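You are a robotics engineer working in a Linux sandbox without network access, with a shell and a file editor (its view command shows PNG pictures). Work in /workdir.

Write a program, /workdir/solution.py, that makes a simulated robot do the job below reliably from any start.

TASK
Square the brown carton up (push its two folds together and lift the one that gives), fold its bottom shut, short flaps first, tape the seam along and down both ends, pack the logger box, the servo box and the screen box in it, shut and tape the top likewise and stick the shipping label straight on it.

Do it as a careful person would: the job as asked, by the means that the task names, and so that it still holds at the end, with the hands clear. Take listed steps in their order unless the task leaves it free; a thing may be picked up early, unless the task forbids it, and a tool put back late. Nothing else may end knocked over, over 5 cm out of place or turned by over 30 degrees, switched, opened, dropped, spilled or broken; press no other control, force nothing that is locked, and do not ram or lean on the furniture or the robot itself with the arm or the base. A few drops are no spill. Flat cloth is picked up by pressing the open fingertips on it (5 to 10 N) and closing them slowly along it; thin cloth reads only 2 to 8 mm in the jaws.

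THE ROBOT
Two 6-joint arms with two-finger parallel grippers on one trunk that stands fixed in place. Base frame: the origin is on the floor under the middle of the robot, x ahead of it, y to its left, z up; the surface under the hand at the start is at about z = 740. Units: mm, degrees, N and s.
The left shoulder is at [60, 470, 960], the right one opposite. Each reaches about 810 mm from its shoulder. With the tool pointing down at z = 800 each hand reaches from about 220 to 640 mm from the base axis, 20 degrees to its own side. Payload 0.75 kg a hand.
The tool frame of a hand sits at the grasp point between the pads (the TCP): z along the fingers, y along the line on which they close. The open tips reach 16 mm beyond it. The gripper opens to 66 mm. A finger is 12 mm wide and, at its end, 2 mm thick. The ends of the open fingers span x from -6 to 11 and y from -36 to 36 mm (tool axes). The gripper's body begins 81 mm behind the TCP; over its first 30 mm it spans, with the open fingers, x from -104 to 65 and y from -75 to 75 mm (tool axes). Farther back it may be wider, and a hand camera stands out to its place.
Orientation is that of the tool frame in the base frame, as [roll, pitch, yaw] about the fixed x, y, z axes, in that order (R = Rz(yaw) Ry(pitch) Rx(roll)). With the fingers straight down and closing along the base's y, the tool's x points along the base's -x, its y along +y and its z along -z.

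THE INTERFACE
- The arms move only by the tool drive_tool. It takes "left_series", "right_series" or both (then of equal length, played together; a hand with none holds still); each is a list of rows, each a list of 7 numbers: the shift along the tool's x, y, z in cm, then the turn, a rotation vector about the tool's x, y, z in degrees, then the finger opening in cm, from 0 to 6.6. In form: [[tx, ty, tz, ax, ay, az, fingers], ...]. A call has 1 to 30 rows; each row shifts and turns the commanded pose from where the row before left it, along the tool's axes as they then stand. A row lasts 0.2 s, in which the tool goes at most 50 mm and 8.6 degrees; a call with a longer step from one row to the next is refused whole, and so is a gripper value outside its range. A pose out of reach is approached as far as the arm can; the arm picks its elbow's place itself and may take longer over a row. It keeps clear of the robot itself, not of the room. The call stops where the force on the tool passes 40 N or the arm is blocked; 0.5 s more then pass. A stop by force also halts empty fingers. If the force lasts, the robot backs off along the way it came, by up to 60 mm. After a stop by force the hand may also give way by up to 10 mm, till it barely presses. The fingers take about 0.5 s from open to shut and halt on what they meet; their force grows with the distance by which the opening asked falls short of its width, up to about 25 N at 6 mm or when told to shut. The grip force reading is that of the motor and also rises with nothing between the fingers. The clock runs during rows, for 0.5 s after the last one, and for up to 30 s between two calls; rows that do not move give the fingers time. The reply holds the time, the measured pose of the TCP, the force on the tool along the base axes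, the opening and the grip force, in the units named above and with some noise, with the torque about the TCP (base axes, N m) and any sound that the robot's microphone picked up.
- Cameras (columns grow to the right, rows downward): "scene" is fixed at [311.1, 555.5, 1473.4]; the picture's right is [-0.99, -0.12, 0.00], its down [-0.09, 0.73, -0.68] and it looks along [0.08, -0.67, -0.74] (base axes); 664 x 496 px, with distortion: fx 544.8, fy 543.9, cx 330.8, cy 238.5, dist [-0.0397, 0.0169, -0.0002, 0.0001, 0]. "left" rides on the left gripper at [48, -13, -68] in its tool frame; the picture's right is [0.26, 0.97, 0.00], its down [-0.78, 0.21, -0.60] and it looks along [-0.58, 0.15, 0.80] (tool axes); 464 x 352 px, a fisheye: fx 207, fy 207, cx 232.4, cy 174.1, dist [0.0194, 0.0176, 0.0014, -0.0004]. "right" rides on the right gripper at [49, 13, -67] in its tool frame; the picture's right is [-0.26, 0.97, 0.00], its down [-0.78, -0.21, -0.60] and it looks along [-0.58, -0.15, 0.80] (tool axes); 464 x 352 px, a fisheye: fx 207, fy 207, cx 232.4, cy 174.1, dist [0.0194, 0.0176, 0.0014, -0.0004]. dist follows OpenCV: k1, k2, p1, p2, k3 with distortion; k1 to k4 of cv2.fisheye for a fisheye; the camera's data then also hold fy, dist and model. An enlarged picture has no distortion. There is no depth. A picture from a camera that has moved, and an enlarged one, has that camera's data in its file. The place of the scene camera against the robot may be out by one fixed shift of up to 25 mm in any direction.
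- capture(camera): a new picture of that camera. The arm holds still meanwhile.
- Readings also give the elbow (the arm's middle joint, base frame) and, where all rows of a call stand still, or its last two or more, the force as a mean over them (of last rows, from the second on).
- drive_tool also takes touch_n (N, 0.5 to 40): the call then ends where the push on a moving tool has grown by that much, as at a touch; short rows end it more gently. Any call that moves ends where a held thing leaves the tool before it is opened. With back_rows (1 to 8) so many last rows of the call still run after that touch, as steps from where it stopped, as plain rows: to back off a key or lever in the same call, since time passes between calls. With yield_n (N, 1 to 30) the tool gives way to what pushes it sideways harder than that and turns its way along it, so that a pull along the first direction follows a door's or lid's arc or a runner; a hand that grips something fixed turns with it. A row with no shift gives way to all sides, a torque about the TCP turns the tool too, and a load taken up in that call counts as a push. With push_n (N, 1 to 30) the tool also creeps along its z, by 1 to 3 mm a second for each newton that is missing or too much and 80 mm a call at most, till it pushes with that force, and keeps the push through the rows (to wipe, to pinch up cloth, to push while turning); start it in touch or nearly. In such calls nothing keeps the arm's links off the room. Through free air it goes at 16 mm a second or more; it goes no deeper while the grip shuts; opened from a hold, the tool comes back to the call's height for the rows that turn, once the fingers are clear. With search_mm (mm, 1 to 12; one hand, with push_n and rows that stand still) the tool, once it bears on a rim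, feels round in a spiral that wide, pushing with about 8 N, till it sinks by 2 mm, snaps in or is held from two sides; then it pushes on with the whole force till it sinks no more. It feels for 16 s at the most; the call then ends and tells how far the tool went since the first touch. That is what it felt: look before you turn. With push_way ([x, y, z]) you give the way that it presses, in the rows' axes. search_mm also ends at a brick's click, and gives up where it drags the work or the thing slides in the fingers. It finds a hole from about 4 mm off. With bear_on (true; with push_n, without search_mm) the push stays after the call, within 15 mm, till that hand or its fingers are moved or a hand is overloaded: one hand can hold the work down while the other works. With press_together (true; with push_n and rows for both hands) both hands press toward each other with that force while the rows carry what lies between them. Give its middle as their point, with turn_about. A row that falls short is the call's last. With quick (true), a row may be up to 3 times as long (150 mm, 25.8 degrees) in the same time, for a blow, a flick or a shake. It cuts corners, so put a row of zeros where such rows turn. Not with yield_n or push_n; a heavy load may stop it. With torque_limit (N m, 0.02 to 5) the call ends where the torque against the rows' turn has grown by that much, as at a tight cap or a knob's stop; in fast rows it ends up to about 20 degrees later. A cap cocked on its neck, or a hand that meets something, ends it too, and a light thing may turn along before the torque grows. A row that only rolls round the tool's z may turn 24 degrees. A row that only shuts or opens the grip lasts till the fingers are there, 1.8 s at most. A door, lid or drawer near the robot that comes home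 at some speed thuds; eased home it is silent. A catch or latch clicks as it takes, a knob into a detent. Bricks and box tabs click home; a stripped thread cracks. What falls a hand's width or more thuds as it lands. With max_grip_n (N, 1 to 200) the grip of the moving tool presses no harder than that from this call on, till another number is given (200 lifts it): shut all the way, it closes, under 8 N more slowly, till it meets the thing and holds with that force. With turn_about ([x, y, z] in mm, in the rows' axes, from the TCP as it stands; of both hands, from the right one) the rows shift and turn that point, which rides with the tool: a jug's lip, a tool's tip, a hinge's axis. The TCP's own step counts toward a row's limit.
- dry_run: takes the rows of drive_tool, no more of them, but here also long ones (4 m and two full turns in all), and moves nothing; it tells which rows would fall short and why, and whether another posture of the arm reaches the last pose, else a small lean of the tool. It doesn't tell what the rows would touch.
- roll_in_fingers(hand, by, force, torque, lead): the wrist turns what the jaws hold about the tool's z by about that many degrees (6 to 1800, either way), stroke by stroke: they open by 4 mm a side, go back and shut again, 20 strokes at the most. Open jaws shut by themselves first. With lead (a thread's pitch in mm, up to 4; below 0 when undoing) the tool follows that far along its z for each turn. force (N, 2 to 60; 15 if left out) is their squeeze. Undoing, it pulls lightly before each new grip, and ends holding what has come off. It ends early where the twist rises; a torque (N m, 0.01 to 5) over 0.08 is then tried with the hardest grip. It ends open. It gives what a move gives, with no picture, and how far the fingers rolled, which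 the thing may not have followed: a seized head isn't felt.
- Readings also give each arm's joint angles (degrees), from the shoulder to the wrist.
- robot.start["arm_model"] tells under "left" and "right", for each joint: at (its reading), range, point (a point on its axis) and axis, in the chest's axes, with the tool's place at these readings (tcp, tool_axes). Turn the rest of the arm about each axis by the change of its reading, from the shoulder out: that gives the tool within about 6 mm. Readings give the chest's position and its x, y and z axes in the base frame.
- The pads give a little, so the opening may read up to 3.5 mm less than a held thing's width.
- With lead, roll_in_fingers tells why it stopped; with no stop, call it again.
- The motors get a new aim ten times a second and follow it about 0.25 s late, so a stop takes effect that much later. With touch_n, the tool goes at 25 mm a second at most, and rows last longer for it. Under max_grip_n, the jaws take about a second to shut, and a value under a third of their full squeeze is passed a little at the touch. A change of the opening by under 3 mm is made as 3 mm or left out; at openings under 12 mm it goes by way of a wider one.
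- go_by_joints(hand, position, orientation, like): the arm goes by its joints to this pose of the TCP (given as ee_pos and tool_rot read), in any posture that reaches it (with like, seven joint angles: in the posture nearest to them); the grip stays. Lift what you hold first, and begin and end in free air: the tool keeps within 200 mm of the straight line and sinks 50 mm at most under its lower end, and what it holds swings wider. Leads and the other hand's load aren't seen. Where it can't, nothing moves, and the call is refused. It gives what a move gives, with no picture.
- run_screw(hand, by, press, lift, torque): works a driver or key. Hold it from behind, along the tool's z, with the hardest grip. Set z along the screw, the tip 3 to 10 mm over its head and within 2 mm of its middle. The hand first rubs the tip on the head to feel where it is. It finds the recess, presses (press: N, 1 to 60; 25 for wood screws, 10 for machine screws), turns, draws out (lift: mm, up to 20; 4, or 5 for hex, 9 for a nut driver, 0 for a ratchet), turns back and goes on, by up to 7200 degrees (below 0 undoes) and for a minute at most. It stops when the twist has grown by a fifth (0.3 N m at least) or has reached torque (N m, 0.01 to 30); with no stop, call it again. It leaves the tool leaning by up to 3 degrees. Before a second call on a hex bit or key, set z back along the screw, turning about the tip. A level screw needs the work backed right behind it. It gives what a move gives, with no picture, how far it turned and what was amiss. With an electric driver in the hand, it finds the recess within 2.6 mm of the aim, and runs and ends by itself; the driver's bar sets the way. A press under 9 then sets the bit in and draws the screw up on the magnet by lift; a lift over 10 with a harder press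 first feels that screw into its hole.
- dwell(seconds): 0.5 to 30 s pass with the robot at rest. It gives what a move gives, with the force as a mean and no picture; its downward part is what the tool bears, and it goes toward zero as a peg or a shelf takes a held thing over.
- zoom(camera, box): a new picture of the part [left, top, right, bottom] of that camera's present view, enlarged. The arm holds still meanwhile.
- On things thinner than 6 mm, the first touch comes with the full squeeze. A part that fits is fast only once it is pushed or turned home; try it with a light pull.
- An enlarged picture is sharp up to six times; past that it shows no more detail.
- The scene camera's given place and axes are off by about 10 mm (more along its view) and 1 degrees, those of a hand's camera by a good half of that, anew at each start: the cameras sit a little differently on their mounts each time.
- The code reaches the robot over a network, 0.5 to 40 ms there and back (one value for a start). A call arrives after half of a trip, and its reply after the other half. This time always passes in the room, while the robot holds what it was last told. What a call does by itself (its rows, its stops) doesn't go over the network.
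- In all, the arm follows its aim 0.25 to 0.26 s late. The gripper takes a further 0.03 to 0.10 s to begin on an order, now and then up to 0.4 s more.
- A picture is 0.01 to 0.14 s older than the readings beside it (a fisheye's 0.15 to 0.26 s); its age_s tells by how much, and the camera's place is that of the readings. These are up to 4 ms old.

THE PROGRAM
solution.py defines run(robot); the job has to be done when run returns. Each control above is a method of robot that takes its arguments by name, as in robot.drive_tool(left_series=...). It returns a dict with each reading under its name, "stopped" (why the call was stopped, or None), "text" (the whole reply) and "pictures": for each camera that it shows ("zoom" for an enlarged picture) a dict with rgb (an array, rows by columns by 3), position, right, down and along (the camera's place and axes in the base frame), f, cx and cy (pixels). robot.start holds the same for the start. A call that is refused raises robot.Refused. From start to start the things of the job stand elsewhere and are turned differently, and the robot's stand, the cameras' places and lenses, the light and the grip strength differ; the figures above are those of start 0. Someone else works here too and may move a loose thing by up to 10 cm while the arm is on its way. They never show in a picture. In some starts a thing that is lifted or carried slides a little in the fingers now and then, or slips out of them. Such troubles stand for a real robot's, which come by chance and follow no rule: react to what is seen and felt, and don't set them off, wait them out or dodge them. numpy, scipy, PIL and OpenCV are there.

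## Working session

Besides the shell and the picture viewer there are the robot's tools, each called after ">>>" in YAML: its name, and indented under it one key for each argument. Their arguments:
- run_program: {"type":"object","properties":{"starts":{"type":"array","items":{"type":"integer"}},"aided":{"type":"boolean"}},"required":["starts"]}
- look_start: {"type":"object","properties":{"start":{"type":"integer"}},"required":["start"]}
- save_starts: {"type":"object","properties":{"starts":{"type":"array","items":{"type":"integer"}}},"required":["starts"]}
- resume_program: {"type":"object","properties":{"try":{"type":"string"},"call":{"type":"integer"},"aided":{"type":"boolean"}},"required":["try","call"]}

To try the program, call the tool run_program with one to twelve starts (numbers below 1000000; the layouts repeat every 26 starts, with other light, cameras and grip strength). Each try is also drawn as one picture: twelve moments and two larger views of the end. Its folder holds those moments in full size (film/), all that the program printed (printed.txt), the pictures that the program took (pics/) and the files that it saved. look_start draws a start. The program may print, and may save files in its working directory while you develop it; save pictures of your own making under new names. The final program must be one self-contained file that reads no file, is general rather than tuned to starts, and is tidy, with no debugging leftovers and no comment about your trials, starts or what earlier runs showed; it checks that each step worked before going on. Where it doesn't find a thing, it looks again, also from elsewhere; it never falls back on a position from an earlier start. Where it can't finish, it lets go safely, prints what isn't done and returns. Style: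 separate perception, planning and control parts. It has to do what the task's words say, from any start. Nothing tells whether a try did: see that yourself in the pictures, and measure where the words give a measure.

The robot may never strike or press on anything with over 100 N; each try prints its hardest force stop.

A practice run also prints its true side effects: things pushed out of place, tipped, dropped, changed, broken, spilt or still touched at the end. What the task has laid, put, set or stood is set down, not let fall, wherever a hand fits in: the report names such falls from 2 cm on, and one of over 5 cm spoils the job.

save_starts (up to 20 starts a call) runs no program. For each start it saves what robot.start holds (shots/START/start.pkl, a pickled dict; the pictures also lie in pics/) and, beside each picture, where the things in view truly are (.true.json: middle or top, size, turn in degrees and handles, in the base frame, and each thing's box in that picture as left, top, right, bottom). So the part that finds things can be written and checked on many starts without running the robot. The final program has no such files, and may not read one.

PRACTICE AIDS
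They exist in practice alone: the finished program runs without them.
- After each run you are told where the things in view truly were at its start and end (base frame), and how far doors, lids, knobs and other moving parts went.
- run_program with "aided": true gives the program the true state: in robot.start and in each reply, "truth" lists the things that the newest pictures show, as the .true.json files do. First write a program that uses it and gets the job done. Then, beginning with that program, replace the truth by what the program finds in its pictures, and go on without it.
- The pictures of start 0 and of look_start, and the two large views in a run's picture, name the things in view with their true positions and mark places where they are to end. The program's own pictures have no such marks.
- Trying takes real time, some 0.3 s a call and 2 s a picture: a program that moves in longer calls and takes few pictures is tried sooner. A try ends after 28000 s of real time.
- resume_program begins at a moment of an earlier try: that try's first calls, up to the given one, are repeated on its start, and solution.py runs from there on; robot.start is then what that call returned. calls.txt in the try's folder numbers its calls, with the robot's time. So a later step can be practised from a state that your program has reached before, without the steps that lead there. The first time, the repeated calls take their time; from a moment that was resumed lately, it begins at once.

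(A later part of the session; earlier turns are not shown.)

```bash
cd /workdir; cat solution.py; echo ------; cat dev/job.py
```

```text
import sys; sys.path.insert(0,'/workdir/dev')
from job import *
def run(robot):
    c=Job(robot,0); T=c.opening()
    c.carry(T,BENCH(T.p[2]),4); T=c.opening(); c.shut_long_flaps(T); T=c.opening(); c.take_gun()
    c.tape(T); c.return_gun(); c.park(*SIDES); c.pic((0,0,0),90); c.opening()
------
from ex import *
from plan import *
import time
HALF_LENGTH, HALF_WIDTH, FLAP = 111.75, 76.75, 75.0
NO_PUSH = (np.zeros(3), 16 * Z)
DESK = lambda z: Pose((325, 0, z))
BENCH = lambda z: Pose((333, -160, z), turn(-52 * Z)) if z > 870 else Pose((326, -110, z), turn(-48 * Z))


def finger(point, R, y=0, back=0):
    """Tool pose with these axes that puts the point of a finger, y from the middle and back from its end, at point."""
    return Pose(point - R @ vec(0, y, 16 - back), R)


def flap_point(side, angle, r=FLAP, a=0, off=0):
    """Point on the outer face of the near (-1) or far (1) long flap, r from its crease and a along the seam."""
    return vec(side * (HALF_WIDTH - r * sind(angle) + (1.75 + off) * cosd(angle)), a, r * cosd(angle) + (1.75 + off) * sind(angle))


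def across(slope):
    """Axes of the left hand when it points over the near long wall, sloping down."""
    return axes(X * cosd(slope) - Z * sind(slope), x=Y)


def iron(point, back, slope=23):
    """The open left hand with the outer face of its lower finger lying level on point."""
    return finger(point, across(slope), -35 - .4 * back, back)


def pinch(side, a, b, z, lean, roll, gap):
    """A hand at its end of the opening: the inner finger on the short flap, the outer one beyond the near flap."""
    out, up = SIGN[side] * Y, Z * cosd(roll) + X * sind(roll)
    R = axes(-up * cosd(lean) - out * sind(lean), x=-out)
    return finger(vec(-b, SIGN[side] * a, z) - (gap / 2 + 2) * cross(Y, up), R)


PINCH = [(135, 56, 56, 32, 38, 66), (116, 56, 55, 30, 38, 66), (106, 57, 54, 28, 38, 66), (95, 58, 49, 26, 38, 66),
         (85, 60, 44, 24, 38, 66), (77, 61, 35, 22, 38, 66), (70, 62, 27, 20, 38, 66), (66, 62, 18, 20, 38, 66),
         (63, 62, 8, 20, 38, 66), (60, 63, -3, 20, 38, 66), (58, 67, -4, 20, 40, 60), (57, 71, -4, 20, 41, 50),
         (56, 73, -4, 20, 42, 40), (55, 73, -4, 20, 43, 29), (54, 73, -4, 20, 44, 19), (52, 73, -4, 20, 46, 9)]


class Job(Ex):
    end = 'bottom'

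    def st(c, tag='', hs=SIDES):
        e = c.mem.get('end', 'bottom')
        print(f'[{c.n}]', tag, f"sh {c.now(f'left {e} flap'):.0f}/{c.now(f'right {e} flap'):.0f}", c.nw(e), *[f'{h[0]}:F{f0(c[h].force)} e{f0(c[h].error[:3])} x{f0(c[h].fix[:3])}' for h in hs])

    def opening(c):
        return c.top(-1 if c.mem.get('end', 'bottom') == 'bottom' else 1)

    def blocks(c):
        out = list(ROOM)
        for n, t in c.truth.items():
            if n in ('label feeder', 'red tape gun') or n.endswith(' box'):
                if not (n == 'red tape gun' and c.mem.get('held')): out.append((Pose(t['centre'], turn(Z * t.get('yaw', 0))), vec(*t['size']) / 2))
        T = c.mem.get('T')
        if T is not None: out.append((T - Z * 60, vec(85, 118, 135)))
        out.append((Pose((0, c.mem.setdefault('wall', c.T('red tape gun')['centre'][1] - 160) - 300, 1000)), vec(1500, 300, 1000)))
        return out

    def travel(c, side, end):
        other = SIDES[side == 'left']; t = time.time()
        q = c[side].q + c[side].offset
        R = route(side, q, end, c.blocks(), balls(other, c[other].q + c[other].offset), c.mem.get('held', ()) if side == 'right' else ())
        n = 0
        for via in R:
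            for q in hops(side, q, via):
                n += 1
                if not c.jump(side, fk(side, q), q): raise Failed('blocked')
        print('   travel', side, len(R), n, 'hops', end)

    def enter(c, side, path, grip=None):
        """Go to the first pose of path by the joints, in the posture that suits the whole path."""
        if grip is not None and grip != c[side].grip:
            c.move({side: None}, grip={side: grip}, relax=False)
        room, q = posture(side, path)
        print('   room', round(room), end='')
        if room < 0: raise Failed(f'the {side} hand cannot reach {path[-1].p.round()}')
        c.travel(side, q)

    def ease(c, *sides):
        for s in sides:
            c[s].fix, c[s].push = np.zeros(6), NO_PUSH

    def fold_short_flaps(c, T):
        for s in SIDES:
            c.enter(s, [T @ pinch(s, 160, 56, 110, 32, 38, 66)] + [T @ pinch(s, *p) for p in PINCH], 66)
        c.move({s: [T @ pinch(s, 160, 56, 70, 32, 38, 66), T @ pinch(s, *PINCH[0])] for s in SIDES})
        c.trim(*SIDES)
        c.cap('scene')
        for k, p in enumerate(PINCH[1:]):
            if not c.follow({s: [T @ pinch(s, *p)] for s in SIDES}, speed=60, grip={s: p[5] for s in SIDES}):
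                raise Failed('the short flaps jam')
            if k % 2 == 0: c.st(p[:3])

    def leave_pinch(c, side, T):
        arm = c[side]
        c.ease(side)
        g, out = arm.pose, SIGN[side] * T.R[:, 1]
        g = g + g.R[:, 1] * np.sign(g.R[2, 1]) * 22 + T.R @ vec(3, 0, 3)
        c.move({side: g}, grip={side: 56}, speed=50, wait=1); c.st('open', [side])
        g = g + T.R @ vec(15, 0, 6)
        c.move({side: g}, speed=60); c.trim(side, tol=2, tries=1); c.st('clear', [side])
        c.move({side: [g + out * 50 + Z * 3, g + out * 120 + Z * 15, g + out * 140 + Z * 100]}, speed=100); c.st('out', [side])

    def fold_near_flap(c, T):
        press = lambda angle, lift=0: T @ iron(flap_point(-1, angle, a=25) + Z * lift, 20)
        c.leave_pinch('left', T)
        c.enter('left', [press(39, 80) + T.R[:, 1] * 130, press(39, 30), press(39), press(90)], 66)
        c.move(dict(left=[press(39, 30), press(39, 10)]))
        c.trim('left')
        c.move(dict(left=press(41)), push=dict(left=(-7 * Z, vec(0, -43, 0))), speed=30, relax=False); c.st('held')
        c.leave_pinch('right', T)
        for angle in range(50, 91, 10):
            c.follow(dict(left=[press(angle)]), speed=60); c.st(angle, ['left'])
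        c.call('dwell', seconds=15)
        c.ease('left')
        c.move(dict(left=[press(70), press(55), press(45, 10), press(45, 60)]), speed=50)
        c.move(dict(left=press(45, 100) + T.R[:, 1] * 130))

    def carry(c, T, end, lift=10):
        """Move the open carton by its far flap."""
        def way(grasp):
            return [T @ grasp + Z * 70, T @ grasp] + [T.toward(end, k / 4) @ grasp + Z * lift for k in range(5)] + [end @ grasp]
        grasps = [finger(vec(HALF_WIDTH, 0, 42), axes(Y * sind(lean) - Z * cosd(lean), y=s * X)) for s in (1, -1) for lean in (0, 15, 30)]
        grasp = max(grasps, key=lambda g: min(25, posture('right', way(g))[0]) - g.R[2, 2])
        path, R = way(grasp), c['right']
        c.enter('right', path, 36)
        c.move(dict(right=path[1] + Z * 45)); c.trim('right')
        c.move(dict(right=path[1]), speed=80); c.trim('right')
        c.move(dict(right=None), grip=dict(right=1), wait=5); print('   pinched', R.gap, R.squeeze)
        R.load = (.09, grasp.local(vec(0, 0, -45)))
        c.move(dict(right=path[2:-1]), speed=80); c.trim('right', free=[Z])
        R.load = (0, Z)
        c.move(dict(right=path[-1]), speed=40)
        c.move(dict(right=None), grip=dict(right=30), wait=3)
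        c.move(dict(right=path[-1] + Z * 80), speed=100)

    def shut_long_flaps(c, T):
        pin = lambda angle, off=0: T @ finger(flap_point(-1, angle, 55, -40, off), across(40 + .0 * angle), -2)
        upright = axes(-Z, x=-Y)
        hook = lambda angle, off=0: T @ finger(flap_point(1, angle, 59, 70, off), upright, 18 * upright[0, 1])
        hold = lambda x, lift=0: T @ iron(vec(x, -40, 2 + lift), 0, 24.7)
        c.enter('left', [pin(45, 20) + Z * 100, pin(45), pin(90), hold(38)], 0)
        c.enter('right', [hook(0, 10) + Z * 100, hook(0), hook(45), hook(90)], 36)
        c.move(dict(left=pin(45, 14), right=hook(0, 10) + Z * 30))
        c.trim(*SIDES); c.cap('scene')
        for angle in range(45, 91, 15):
            c.follow(dict(left=[pin(angle)]), speed=40)
        c.move(dict(left=None), push=dict(left=(-8 * Z, 16 * Z)), wait=1, relax=False); c.st('pinned')
        c.move(dict(right=hook(0, 10)), speed=60)
        for angle in range(0, 91, 10):
            c.follow(dict(right=[hook(angle)]), speed=50)
        c.move(dict(right=None), push=dict(right=(-8 * Z, 16 * Z)), wait=1, relax=False); c.st('both')
        c.ease('left')
        c.move(dict(left=pin(90, 30)), speed=60)
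        c.move(dict(left=[hold(-30, 25), hold(38, 20)]), grip=dict(left=66), speed=100)
        c.trim('left')
        c.move(dict(left=hold(38)), push=dict(left=(-10 * Z, vec(0, -43, 0))), speed=30, relax=False); c.st('hold'); c.pic()
        c.ease('right')
        c.move(dict(right=[c['right'].goal + Z * 40, c['right'].goal + Z * 130 + T.R @ vec(90, 0, 0)]), speed=80); c.st('left only')

    def take_gun(c):
        R = c['right']; t = c.T('red tape gun'); G = c.mem['G'] = Pose(t['centre'], turn(Z * t['yaw']))
        grasp = G @ Pose((-42, -17, -4), axes(-Z, y=Y))
        c.move(dict(right=None), grip=dict(right=44), relax=False)
        c.travel('right', ik('right', grasp + Z * 110, vec(0, 0, 0, 0, 90, 0)))
        c.move(dict(right=grasp + Z * 45)); c.trim('right')
        c.move(dict(right=grasp), speed=50); c.trim('right')
        c.move(dict(right=None), grip=dict(right=0), wait=4)
        R.load = (.33, I.at(25, -5, 0)); c.mem['grasp'] = grasp
        c.move(dict(right=grasp + Z * 150), speed=50); c.cap('scene'); c.gun()

    def roll(c, T, steps, speed=70):
        """Roll through (along, height, pitch, facing, force) in one go."""
        poses = [c.gp(a, z, pitch) for a, z, pitch, _, _ in steps]
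        pushes = [-T.R @ vec(0, cosd(facing), sind(facing)) * force for *_, facing, force in steps]
        if not c.move(dict(right=poses), push=dict(right=(pushes, c.mem.get('I', I).at(ROLLER))), speed=speed, relax=False): raise Failed('gun stopped')
        c['right'].fix[:3] -= .6 * T.R[:, 0] * c.roller()[0]
        print(f'[{c.n}]', f0(steps[-1]), f1(c.roller()), f0(c['right'].force), f0(c['right'].error[3:]))

    def tape(c, T):
        L, R = c['left'], c['right']
        hold = lambda x, a, lift=0: T @ iron(vec(x, a, 2 + lift), 0, 24.7)
        look = lambda: (c.cap('scene'), print('      ', c.inhand()[1], c.nw(c.mem.get('end', 'bottom'))))
        P = [R.goal + Z * 110, c.gp(60, 140, 20, 110), c.gp(140, 70, 40, 50), c.gp(145, 20, 72), c.gp(138, -49, 78)]
        c.move(dict(right=P), speed=120); c.trim('right'); look()
        c.roll(T, [(131, -49, 78, 0, 0), (125, -49, 79, 0, 10), (125, -48, 79, 0, 10), (125, -6, 79, 0, 11), (123, 6, 79, 30, 11), (116, 12, 79, 60, 11),
                   (105, 13.3, 79, 90, 11), (45, 13.3, 78, 90, 11)], 50); look()
        c.ease('left'); L.goal = L.pose
        c.move(dict(left=L.goal + Z * 25), speed=50); c.move(dict(left=hold(-70, -40, 30)), speed=100)
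        c.move(dict(left=hold(-70, 70, 30)))
        c.roll(T, [(-75, 13.3, 78, 90, 11)])
        c.move(dict(left=hold(25, 70, 20)), speed=120); c.trim('left')
        c.move(dict(left=hold(25, 70)), push=dict(left=(-12 * Z, vec(0, -43, 0))), speed=30, relax=False); look()
        c.tape_end(T)

    def tape_end(c, T):
        L, R = c['left'], c['right']
        look = lambda: (c.cap('scene'), print('      ', c.inhand()[1], c.nw(c.mem.get('end', 'bottom'))))
        c.roll(T, [(-95, 10, 68, 90, 10)])
        level, a = c.roller()[2], -100
        while c.roller()[2] > level - 3.5 and c.roller()[1] > -130:
            a -= 4; c.roll(T, [(a, 10, 68, 90, 10)])
        look()
        _, a, z = c.roller()
        slip = np.degrees((np.interp(level - z, [1, 3, 5, 7, 12], [-111, -114, -117, -120, -125]) - a) / 196); print('   slip', slip)
        c.mem['I'] = I @ Pose().turned(Z * slip, I.local(np.zeros(3)))
        c.roll(T, [(-126, 4, 58, 110, 5), (-129, -4, 47, 110, 4), (-128, -14, 43, 130, 4), (-125, -16, 43, 180, 9), (-121, -52, 43, 180, 11)], 50); look()
        for pitch in (48, 52, 56, 60):
            c.roll(T, [(-121, -52, pitch, 180, 8)])
            if 'snap' in c.reply['text']: break
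        look()
        c.ease('right'); c.mem['I'] = I
        c.move(dict(right=[c.gp(-155, -46, 50), c.gp(-155, 50, 52)]), speed=100)
        c.ease('left'); L.goal = L.pose
        c.move(dict(left=L.goal + Z * 70), speed=100); c.park('left')

    def return_gun(c):
        R, G, grasp = c['right'], c.mem['G'], c.mem['grasp']
        hang = lambda pivot: grasp + G.R @ vec(190 * (1 - cosd(pivot)), 0, 190 * sind(pivot))
        P = [hang(37.5) + Z * 120, hang(37.5) + Z * 20]; print(posture('right', P, R.q))
        c.move(dict(right=P), speed=130); c.trim('right'); c.cap('scene'); c.gun()
        c.move(dict(right=[hang(p) for p in (37.5, 28, 19, 9, 0)]), speed=50); R.load = (0, Z); c.move(dict(right=None)); c.st('down', ['right'])
        c.move(dict(right=None), grip=dict(right=44), wait=3)
        c.move(dict(right=grasp + Z * 150), speed=100); c.cap('scene'); c.gun()

    def quarter_turn(c, start, end, wall, point, grip, roll=45):
        """Clamp the carton between the fingertips of both hands on the walls at +-wall, and set it down turned."""
        up = start.R[2] * cosd(roll) + end.R[2] * sind(roll)
        def hands(carton, gap):
            out = {s: unit(wall) * SIGN[s] * np.sign(end.R[1] @ wall) for s in SIDES}
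            return {s: carton @ finger(point + out[s] * (norm(wall) + 1 + gap), axes(-out[s] * cosd(8) - up * sind(8), x=-up)) for s in SIDES}
        way = [start, start + Z * 30] + [start.toward(end, k / 8) + Z * (30 + 25 * sind(180 * k / 8)) for k in range(1, 9)] + [end]
        for s in SIDES:
            c.enter(s, [hands(start, 25)[s] + Z * 90] + [hands(p, 0)[s] for p in way], grip)
        c.move(hands(start, 14)); c.trim(*SIDES); c.move(hands(start, 0), speed=30)
        press = {s: ([hands(p, 0)[s].R[:, 2] * vec(1, 1, 0) * 10 for p in way], 16 * Z) for s in SIDES}
        c.move(hands(start, 0), push={s: (press[s][0][0], 16 * Z) for s in SIDES}, wait=2); c.show('clamped')
        c.move({s: [hands(p, 0)[s] for p in way[:-1]] for s in SIDES}, push={s: (press[s][0][:-1], 16 * Z) for s in SIDES}, speed=100); c.show('up'); c.box()
        c.move(hands(end, 0), speed=40); c.show('down')
        c.ease(*SIDES)
        c.move(hands(end, 0)); c.move(hands(end, 25), speed=80)
        c.move({s: c[s].goal + Z * 90 for s in SIDES}); c.box()

    def turn_over(c, T):
        start = T - Z * 45.5
        upended = Pose((345, 0, TABLE + 113.5), turn(-85 * Z) @ turn(-90 * X))
        c.quarter_turn(start, upended, 78.5 * X, vec(0, -20, 22), 46, 15)
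        B = c.box(); R = np.c_[B.R[:, 2], B.R[:, 0], B.R[:, 1]]; R = R * np.sign(np.diag(upended.R.T @ R)); start = Pose(B.p, R)
        c.quarter_turn(start, Pose((345, 0, TABLE + 47.3), turn(-85 * Z) @ turn(180 * X)), 78.5 * X, vec(0, 0, -25), 40)
        c.mem['end'] = 'top'

    def park(c, *sides):
        for s in sides:
            c.travel(s, ik(s, Pose((300, SIGN[s] * 400, 1000), axes(-Z, y=Y)), vec(0, 0, 0, 0, 90, 0)))

    def find_box(c, name):
        c.cap('scene'); t = c.T(name); size = vec(*t['size'])
        return Pose(t['centre'], turn(Z * (t['yaw'] + 90 * (size[1] > size[0])))), vec(max(size[:2]), min(size[:2]), size[2])

    def shift_box(c, side, box, size, end, tilt, over, depth=12, ahead=0):
        arm = c[side]
        grasps = [finger(vec(ahead + depth * sind(tilt) / 2, 0, size[2] / 2 - depth), axes(X * sind(tilt) - Z * cosd(tilt), y=Y))]
        grasp = grasps[0]
        if box.R[:, 0] @ (box.p - shoulder(side)) < 0: box = box @ Pose(R=turn(180 * Z))
        a, b = box @ grasp, end @ grasp
        high = lambda p: p + Z * (over + size[2] - depth + 16 - p.p[2])
        r = (a.p - shoulder(side)) * vec(1, 1, 0); ha = high(a) - unit(r) * max(0, norm(r) - 500)
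        c.enter(side, [a + Z * 50, a, ha, high(b), b], 66)
        c.move({side: a + Z * 30}); c.trim(side)
        c.move({side: a}, speed=50); c.trim(side); f = c.call('dwell', seconds=.5) and arm.force
        c.move({side: None}, grip={side: 0}, wait=4); print('   held', arm.gap, arm.squeeze)
        arm.load = (.1, 20 * Z)
        c.move({side: [a + Z * 60, ha, high(b)]}, speed=120); c.show('over', [side]); c.trim(side)
        for z in (60, 15, 0):
            c.move({side: b + Z * z}, speed=60); c.trim(side, free=[Z], tries=1); c.show(z, [side])
        arm.load = (0, Z); c.cap('scene'); c.box()
        c.move({side: None}, grip={side: size[1] + 9}, wait=3)
        c.move({side: b + Z * 30}, speed=60); c.move({side: high(b)}, speed=120)

    def peek(c, T, views=((0, -170, 170, 0, -70, -20), (0, 20, 230, 0, 0, 0))):
        for v in views:
            eye, at = T.at(v[:3]), T.at(v[3:]); best = []
            for h in ('left',):
                cz = unit(vec(-.58, .15 * SIGN[h], .8)); M = Pose((48, -13 * SIGN[h], -68), axes(cz, x=vec(.26 * SIGN[h], .97, 0)))
                for r in range(0, 360, 20):
                    P = Pose(eye, axes(at - eye, x=X + .3 * Y) @ turn(Z * r)) @ M.inv(); best.append((*posture(h, [P]), h))
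            m, q, h = max(best, key=lambda b: b[0])
            if m < 0: print('no view', v); continue
            c.travel(h, q); cam = c.cap(h); c.zoomat(cam, h, at, 130)
```

```bash
cd /workdir; cat dev/core.py; echo ------; cat dev/plan.py
```

```text
"""geometry, kinematics, low-level control"""
import numpy as np
from scipy.spatial.transform import Rotation

SIDES = ('left', 'right')
X, Y, Z = np.eye(3)
TABLE = 740.0


def vec(*a):
    return np.array(a, float)


def unit(v):
    return np.asarray(v, float) / np.linalg.norm(v)


def norm(v):
    return float(np.linalg.norm(v))


def sind(a):
    return np.sin(np.radians(a))


def cosd(a):
    return np.cos(np.radians(a))


def atand(y, x):
    return np.degrees(np.arctan2(y, x))


def wrap(a, period=360):
    return (a + period / 2) % period - period / 2


def cross(a, b):
    return np.array([a[1] * b[2] - a[2] * b[1], a[2] * b[0] - a[0] * b[2], a[0] * b[1] - a[1] * b[0]])


def turn(v):
    """Rotation matrix of a rotation vector in degrees."""
    a = norm(v)
    if a < 1e-9:
        return np.eye(3)
    x, y, z = v / a
    k = np.array([[0, -z, y], [z, 0, -x], [-y, x, 0]])
    return np.eye(3) + sind(a) * k + (1 - cosd(a)) * k @ k


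def rotvec(R):
    return Rotation.from_matrix(R).as_rotvec(degrees=True)


def axes(z, x=None, y=None):
    """Right-handed axes with this z, and x or y as near to the given one as can be."""
    z = unit(z)
    y = unit(cross(z, x)) if y is None else unit(y - z * (y @ z))
    return np.c_[cross(y, z), y, z]


class Pose:
    def __init__(self, p=(0, 0, 0), R=np.eye(3)):
        self.p, self.R = np.array(p, float), R

    def __matmul__(self, other):
        return Pose(self.at(other.p), self.R @ other.R)

    def __add__(self, shift):
        return Pose(self.p + shift, self.R)

    def __sub__(self, shift):
        return Pose(self.p - shift, self.R)

    def inv(self):
        return Pose(-self.p @ self.R, self.R.T)

    def at(self, *point):
        return np.array(point if len(point) == 3 else point[0], float) @ self.R.T + self.p

    def local(self, point):
        return (point - self.p) @ self.R

    def nudged(self, d):
        return Pose(self.p + d[:3], turn(d[3:]) @ self.R)

    def minus(self, other):
        return np.r_[self.p - other.p, rotvec(self.R @ other.R.T)]

    def turned(self, v, about):
        R = turn(v)
        return Pose(about + R @ (self.p - about), R @ self.R)

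    def toward(self, other, share):
        return self.nudged(other.minus(self) * share)


UPPER, FORE, HAND = np.hypot(300, 60), 300.0, 199.7
LIMITS = np.array([[-175, -104, 2, -175, -105, -175], [175, 70, 178, 175, 126, 175]], float)
TOOL_AXES = np.array([[0, 0, 1], [0, 1, 0], [-1, 0, 0.]])
SIGN = {'left': 1, 'right': -1}


def shoulder(side):
    return vec(60, 470 * SIGN[side], 960)


def chain(side, q):
    """Tool pose, and a point and the direction of each joint's axis."""
    s, S = SIGN[side], shoulder(side)
    upper = turn(-s * q[0] * Z) @ turn(q[1] * Y)
    elbow = S + upper @ vec(60, 0, 300)
    fore = upper @ turn((q[2] - 90) * Y)
    wrist = elbow + fore[:, 0] * FORE
    hand = fore @ turn(-s * q[3] * X) @ turn(q[4] * Y)
    tool = Pose(wrist + hand[:, 0] * HAND, hand @ turn(-s * q[5] * X) @ TOOL_AXES)
    return (tool, np.array([S, S, elbow, wrist, wrist, wrist]),
            np.array([-s * Z, upper[:, 1], upper[:, 1], -s * fore[:, 0], hand[:, 1], -s * hand[:, 0]]))


def fk(side, q):
    return chain(side, q)[0]


def ik(side, pose, near=None, margin=0, by_bend=False):
    """Joint angles for a pose (the wrist's posture nearest to near), or None."""
    s = SIGN[side]
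    w = pose.p - pose.R[:, 2] * HAND - shoulder(side)
    d = norm(w)
    if not 60 < d < UPPER + FORE - 1:
        return None
    azimuth, rise = atand(w[1], w[0]), atand(w[2], np.hypot(w[0], w[1]))
    upper = rise + np.degrees(np.arccos((UPPER ** 2 + d * d - FORE ** 2) / (2 * UPPER * d)))
    fore = rise - np.degrees(np.arccos((FORE ** 2 + d * d - UPPER ** 2) / (2 * FORE * d)))
    q2 = atand(300, 60) - upper
    T = (turn(azimuth * Z) @ turn(-fore * Y)).T @ pose.R
    z, found = T[:, 2], []
    for flip in (1, -1):
        bend = flip * np.degrees(np.arccos(np.clip(z[0], -1, 1)))
        roll = atand(flip * z[1], -flip * z[2])
        rest = (turn(roll * X) @ turn(bend * Y)).T @ T
        found.append(vec(-s * azimuth, q2, 90 - fore - q2, -s * roll, bend, -s * atand(rest[2, 1], rest[1, 1])))
    q = found[0] if near is None else min(found, key=lambda q: np.abs(wrap(q - near))[[4] if by_bend else [3, 4, 5]].sum())
    if margin is None or (np.all(q > LIMITS[0] + margin) and np.all(q < LIMITS[1] - margin)):
        return q
    return None


def weight_torques(side, q, load=(0, Z)):
    tool, points, dirs = chain(side, q)
    S, elbow, wrist = points[1:4]
    parts = [(.8, (S + elbow) / 2, 1), (.8, elbow + (wrist - elbow) * .61, 2), (.85, tool.at(0, 0, -107), 5),
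             (load[0], tool.at(load[1]), 5)]
    tau = np.zeros(6)
    for mass, centre, last in parts:
        arm = (centre - points) / 1000
        tau[:last + 1] += (9.81 * mass * (dirs[:, 1] * arm[:, 0] - dirs[:, 0] * arm[:, 1]))[:last + 1]
    return tau


def filled(poses):
    """The path through these poses in short steps."""
    path = poses[:1]
    for a, b in zip(poses, poses[1:]):
        d = b.minus(a)
        n = int(max(norm(d[:3]) / 50, norm(d[3:]) / 12)) + 1
        path += [a.nudged(d * k / n) for k in range(1, n + 1)]
    return path


def posture(side, poses, now=None):
    """(room to the joints' ends in degrees, first joint angles) of the wrist posture that suits a path best."""
    found, poses = [], filled(poses)
    for near in (vec(0, 0, 0, 0, 90, 0), vec(0, 0, 0, 0, -90, 0)) if now is None else (now,):
        room, path = 60, []
        for pose in poses:
            q = ik(side, pose, path[-1] if path else near, None, by_bend=not path and now is None)
            if q is None:
                room = -360
                break
            step = np.abs(q - path[-1]).max() if path else 0
            room = min(room, *(q - LIMITS[0]), *(LIMITS[1] - q), 2 * (q[2] - 20), 70 - step)
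            path.append(q)
        found.append((room - .02 * np.abs([q[3:] for q in path] or 0).mean(), path[0] if path else None))
    return max(found, key=lambda f: f[0])


SAG, GIVE = vec(0, .137, .125, .68, .32, .3), vec(.73, .17, .15, .62, .31, 3)
DRAG, DRAG_LOAD = vec(.13, .2, .5, .2, .3, .2), vec(0, .09, 0, 0, 0, 0)


class Failed(Exception):
    pass


class Arm:
    """What is known of one arm. Poses are true ones: the readings corrected by the joints' offsets."""

    def __init__(self, side, reading):
        self.side = side
        self.offset = np.zeros(6)
        self.fix = np.zeros(6)
        self.lead = np.zeros(6)
        self.load = (0, Z)
        self.push = (np.zeros(3), 16 * Z)
        self.grip = 66.0
        self.read(reading)
        self.goal = self.pose
        self.aim = self.q
        self.sent = self.reading

    def read(self, r):
        s = self.side
        self.reading = Pose(r[s + '_ee_pos'], Rotation.from_euler('xyz', r[s + '_tool_rot'], degrees=True).as_matrix())
        joints = np.delete(np.array(r[s + '_joint angles'], float), 2)
        q = ik(s, self.reading, joints, None)
        self.q = joints if q is None or np.abs(q - joints).max() > 3 else q
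        self.force = np.array(r[s + '_contact_force'], float)
        self.moment = np.array(r[s + '_moment'], float)
        self.gap, self.squeeze = r[s + '_finger_gap'], r[s + '_grasp_force']

    @property
    def pose(self):
        return fk(self.side, self.q + self.offset)

    @property
    def error(self):
        return self.pose.minus(self.goal)

    def settle(self):
        """After a stop the robot's command is where the arm stands."""
        self.goal, self.aim, self.lead, self.sent = self.pose, self.q, np.zeros(6), self.reading

    def command(self, goal, near, lead, posture=False):
        """Joint target, friction lead and the pose to command so that the tool truly comes to goal."""
        q = ik(self.side, goal.nudged(self.fix), near, None)
        if q is None or np.any(np.abs(q - near) > 100) or np.any((q - self.offset - LIMITS[0]) * (LIMITS[1] - q + self.offset) < 0):
            raise Failed(f'the {self.side} hand cannot reach {goal.p.round()}')
        q = q - self.offset
        tau = weight_torques(self.side, q, self.load)
        drag = DRAG + DRAG_LOAD * np.abs(tau)
        lead = np.zeros(6) if lead is None else np.clip(lead + 8 * (q - near), -drag, drag)
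        tool, points, dirs = chain(self.side, q)
        force, point = self.push
        press = np.cross(dirs, tool.at(point) - points) @ force / 1000
        return q, lead, fk(self.side, q - SAG * tau + GIVE * press + lead)


class Control:
    def __init__(self, robot):
        self.robot = robot
        self.arms = {s: Arm(s, robot.start) for s in SIDES}
        self.reply = robot.start

    def __getitem__(self, side):
        return self.arms[side]

    def call(self, name, **args):
        reply = getattr(self.robot, name)(**args)
        if 'left_ee_pos' in reply:
            self.reply = reply
            for arm in self.arms.values():
                arm.read(reply)
        return reply

    def done(self):
        pass

    def jump(self, side, goal, near=None):
        """Go by the joints, through free air."""
        arm = self[side]
        arm.fix = np.zeros(6)
        q = ik(side, goal, near)
        if q is None:
            raise Failed(f'the {side} hand cannot reach {goal.p.round()}')
        q, _, sent = arm.command(goal, q, None)
        reply = self.call('go_by_joints', hand=side, position=sent.p.tolist(), like=np.insert(q, 2, 0).tolist(),
                          orientation=Rotation.from_matrix(sent.R).as_euler('xyz', degrees=True).tolist())
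        arm.goal, arm.aim, arm.sent, arm.lead = goal, q, sent, np.zeros(6)
        for s in SIDES:
            if reply['stopped'] and (s == side or f'({s} hand)' in reply['stopped']):
                self[s].settle()
        self.done()
        return not reply['stopped']

    def move(self, paths, speed=150, spin=30, grip={}, push={}, wait=0, relax=True, **options):
        """Move the hands together through their lists of poses; False if the robot stopped on the way."""
        paths = {s: p if isinstance(p, list) else [p] for s, p in paths.items()}
        count = max(map(len, paths.values()))
        goals = {s: [(self[s].goal, self[s].push[0])] for s in paths}
        for i in range(count):
            ends = {s: p[min(i, len(p) - 1)] or goals[s][-1][0] for s, p in paths.items()}
            steps = [ends[s].minus(goals[s][-1][0]) for s in paths]
            n = int(np.ceil(max(max(norm(d[:3]) / speed, norm(d[3:]) / spin, .01) for d in steps) * 5 - 1e-6))
            for s in paths:
                (pose, before), after = goals[s][-1], np.broadcast_to(push.get(s, self[s].push)[0], (count, 3))[i]
                goals[s] += [(pose.toward(ends[s], k / n), before + (after - before) * k / n) for k in range(1, n + 1)]
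        plan = {}
        for s in paths:
            arm = self[s]
            arm.grip = grip.get(s, arm.grip)
            plan[s] = [(arm.goal, arm.aim, arm.lead, arm.sent)]
            for goal, force in goals[s][1:] + goals[s][-1:] * (wait + relax):
                arm.push = (force, push.get(s, arm.push)[1])
                plan[s].append((goal, *arm.command(goal, *plan[s][-1][1:3])))
            if relax:
                plan[s].append((goal, *arm.command(goal, plan[s][-1][1], None)))
        return self.play(plan, options)

    def play(self, plan, options, tries=3):
        """Send each hand's list of (goal, joints, lead, command), which begins with its present state."""
        lists = list(plan.values())
        for i in reversed(range(1, len(lists[0]))):
            steps = [rows[i][3].minus(rows[i - 1][3]) for rows in lists]
            n = int(max(max(norm(d[:3]) / 45, norm(d[3:]) / 8) for d in steps)) + 1
            for rows in lists:
                rows[i:i] = [(*rows[i][:3], rows[i - 1][3].toward(rows[i][3], k / n)) for k in range(1, n)]
        for first in range(0, len(lists[0]) - 1, 30):
            part = {s: rows[first:first + 31] for s, rows in plan.items()}
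            series = {s + '_series': [[*(a[3].local(b[3].p) / 10).tolist(), *rotvec(a[3].R.T @ b[3].R).tolist(), self[s].grip / 10]
                                      for a, b in zip(rows, rows[1:])] for s, rows in part.items()}
            reply = self.call('drive_tool', **series, **options)
            short = [s for s in part if f'{s} hand out of reach' in reply['text']]
            stopped = reply['stopped'] or (short and 'out of reach')
            reached = len(part[s := next(iter(part))]) - 1
            if stopped:
                reached = min(range(reached + 1), key=lambda k: sum(norm(rows[k][3].minus(self[s].reading)) for s, rows in part.items()))
            for s, rows in part.items():
                arm = self[s]
                arm.goal, arm.aim, arm.lead, arm.sent = rows[reached]
                if reply['stopped'] and (f'({s} hand)' in stopped or len(part) == 1):
                    arm.settle()
                elif s in short:
                    arm.goal, arm.aim, arm.sent = arm.pose, arm.q, arm.sent.nudged(arm.error)
            self.done()
            if stopped and 'left the tool' in stopped and tries:
                rest = {s: [(self[s].goal, self[s].aim, self[s].lead, self[s].sent)] + rows[first + reached:] for s, rows in plan.items()}
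                return self.play(rest, options, tries - 1)
            if stopped:
                return False
        return True

    def trim(self, *sides, tol=1.2, free=(), tries=3):
        """Correct what is left between the hands and their goals, but for the free directions."""
        for _ in range(tries):
            off = []
            for s in sides:
                e = self[s].error
                for d in free:
                    e[:3] -= d * (e[:3] @ d)
                if norm(e[:3]) > tol or norm(e[3:]) > max(1, tol / 2):
                    self[s].fix = np.clip(self[s].fix - .8 * np.clip(e, -10, 10), -25, 25)
                    off.append(s)
            if not off or not self.move({s: None for s in off}):
                break

    def follow(self, paths, gain=.7, most=30, **options):
        """Go through the poses one by one against a load, making up for what the arms give way."""
        for poses in zip(*paths.values()):
            if not self.move(dict(zip(paths, poses)), relax=False, **options):
                return False
            for s in paths:
                self[s].fix[:3] = np.clip(self[s].fix[:3] - gain * self[s].error[:3], -most, most)
        return True
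------
from core import *

HAND_BALLS = np.array([(0, 30, 0, 18), (0, -30, 0, 18), (0, 0, 0, 18), (0, 32, -45, 32), (0, -32, -45, 32), (0, 55, -90, 28), (0, -55, -90, 28),
                       (0, 0, -90, 35), (-88, 0, -122, 40), (-45, 0, -125, 30), (45, 0, -88, 32), (0, 0, -150, 42), (0, 0, -200, 45)], float)


def balls(side, q, held=()):
    """Balls (x, y, z, radius) that cover the hand, what it holds and the arm."""
    tool, points, _ = chain(side, q)
    S, elbow, wrist = points[1:4]
    hand = np.vstack([HAND_BALLS, *held])
    arm = [(*(wrist + (elbow - wrist) * t), 42) for t in (.2, .4, .6, .8, 1)] + [(*(elbow + (S - elbow) * t), 48) for t in (.2, .4)]
    return np.vstack([np.c_[tool.at(hand[:, :3]), hand[:, 3]], arm])


def depth(points, block):
    """Distance of points from a block (pose, half size); below zero inside it."""
    d = np.abs(block[0].local(points)) - block[1]
    return np.linalg.norm(np.maximum(d, 0), axis=1) + np.minimum(d.max(1), 0)


def clearance(mine, blocks, other=None):
    gaps = [(depth(mine[:, :3], b) - mine[:, 3]).min() for b in blocks]
    if other is not None:
        gaps.append((np.linalg.norm(mine[:, None, :3] - other[:, :3], axis=2) - mine[:, 3:] - other[:, 3]).min())
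    return min(gaps)


def route(side, start, end, blocks, other, held=(), margin=30):
    """Joint angles to pass through from start to end, clear of the blocks and of the other arm's balls."""
    room = lambda q: clearance(balls(side, q, held), blocks, other)
    weights = vec(3, 2.5, 2, 1, 1, .6)
    far = lambda a, b: norm((a - b) * weights)
    tight = [(q, room(q) - 2) for q in (start, end)]

    def free(a, b):
        shares = np.linspace(0, 1, int(far(a, b) / 12) + 3)[1:-1]
        for t in sorted(shares, key=lambda t: abs(t - .5) % .25):
            q = a + (b - a) * t
            if room(q) < min(margin, *(least + far(q, at) / 3 for at, least in tight)):
                return False
        return True

    if free(start, end):
        return [end]
    rng, found = np.random.default_rng(0), []
    for n in range(1500):
        shares = np.sort(rng.uniform(-.1, 1.1, 1 + (n > 300)))
        vias = [np.clip(start + (end - start) * t + rng.normal(size=6) * min(45, 15 + n / 10), LIMITS[0] + 8, LIMITS[1] - 8) for t in shares]
        path = [start, *vias, end]
        length = sum(far(a, b) for a, b in zip(path, path[1:]))
        if all(length < f[0] for f in found) and all(room(q) > margin for q in vias) and all(free(a, b) for a, b in zip(path, path[1:])):
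            found.append((length, path[1:]))
        if found and n > 120:
            return found[-1][1]
    raise Failed(f'there is no free way for the {side} arm')


def hops(side, start, end):
    """A straight way of the joints, split till the tool keeps near a straight line in each part."""
    a, b = fk(side, start).p, fk(side, end).p
    between = [(fk(side, start + (end - start) * t).p, a + (b - a) * t) for t in (.25, .5, .75)]
    if all(norm(p - line) < 110 and p[2] > min(a[2], b[2]) - 25 for p, line in between) and np.abs(end - start).max() < 150:
        return [end]
    middle = (start + end) / 2
    return hops(side, start, middle) + hops(side, middle, end)


ROOM = [(Pose((500, 0, TABLE - 100)), vec(1000, 1500, 100)), (Pose((-140, 0, 733)), vec(300, 700, 100)),
        (Pose((1040, 0, 900)), vec(300, 1500, 250))]
```

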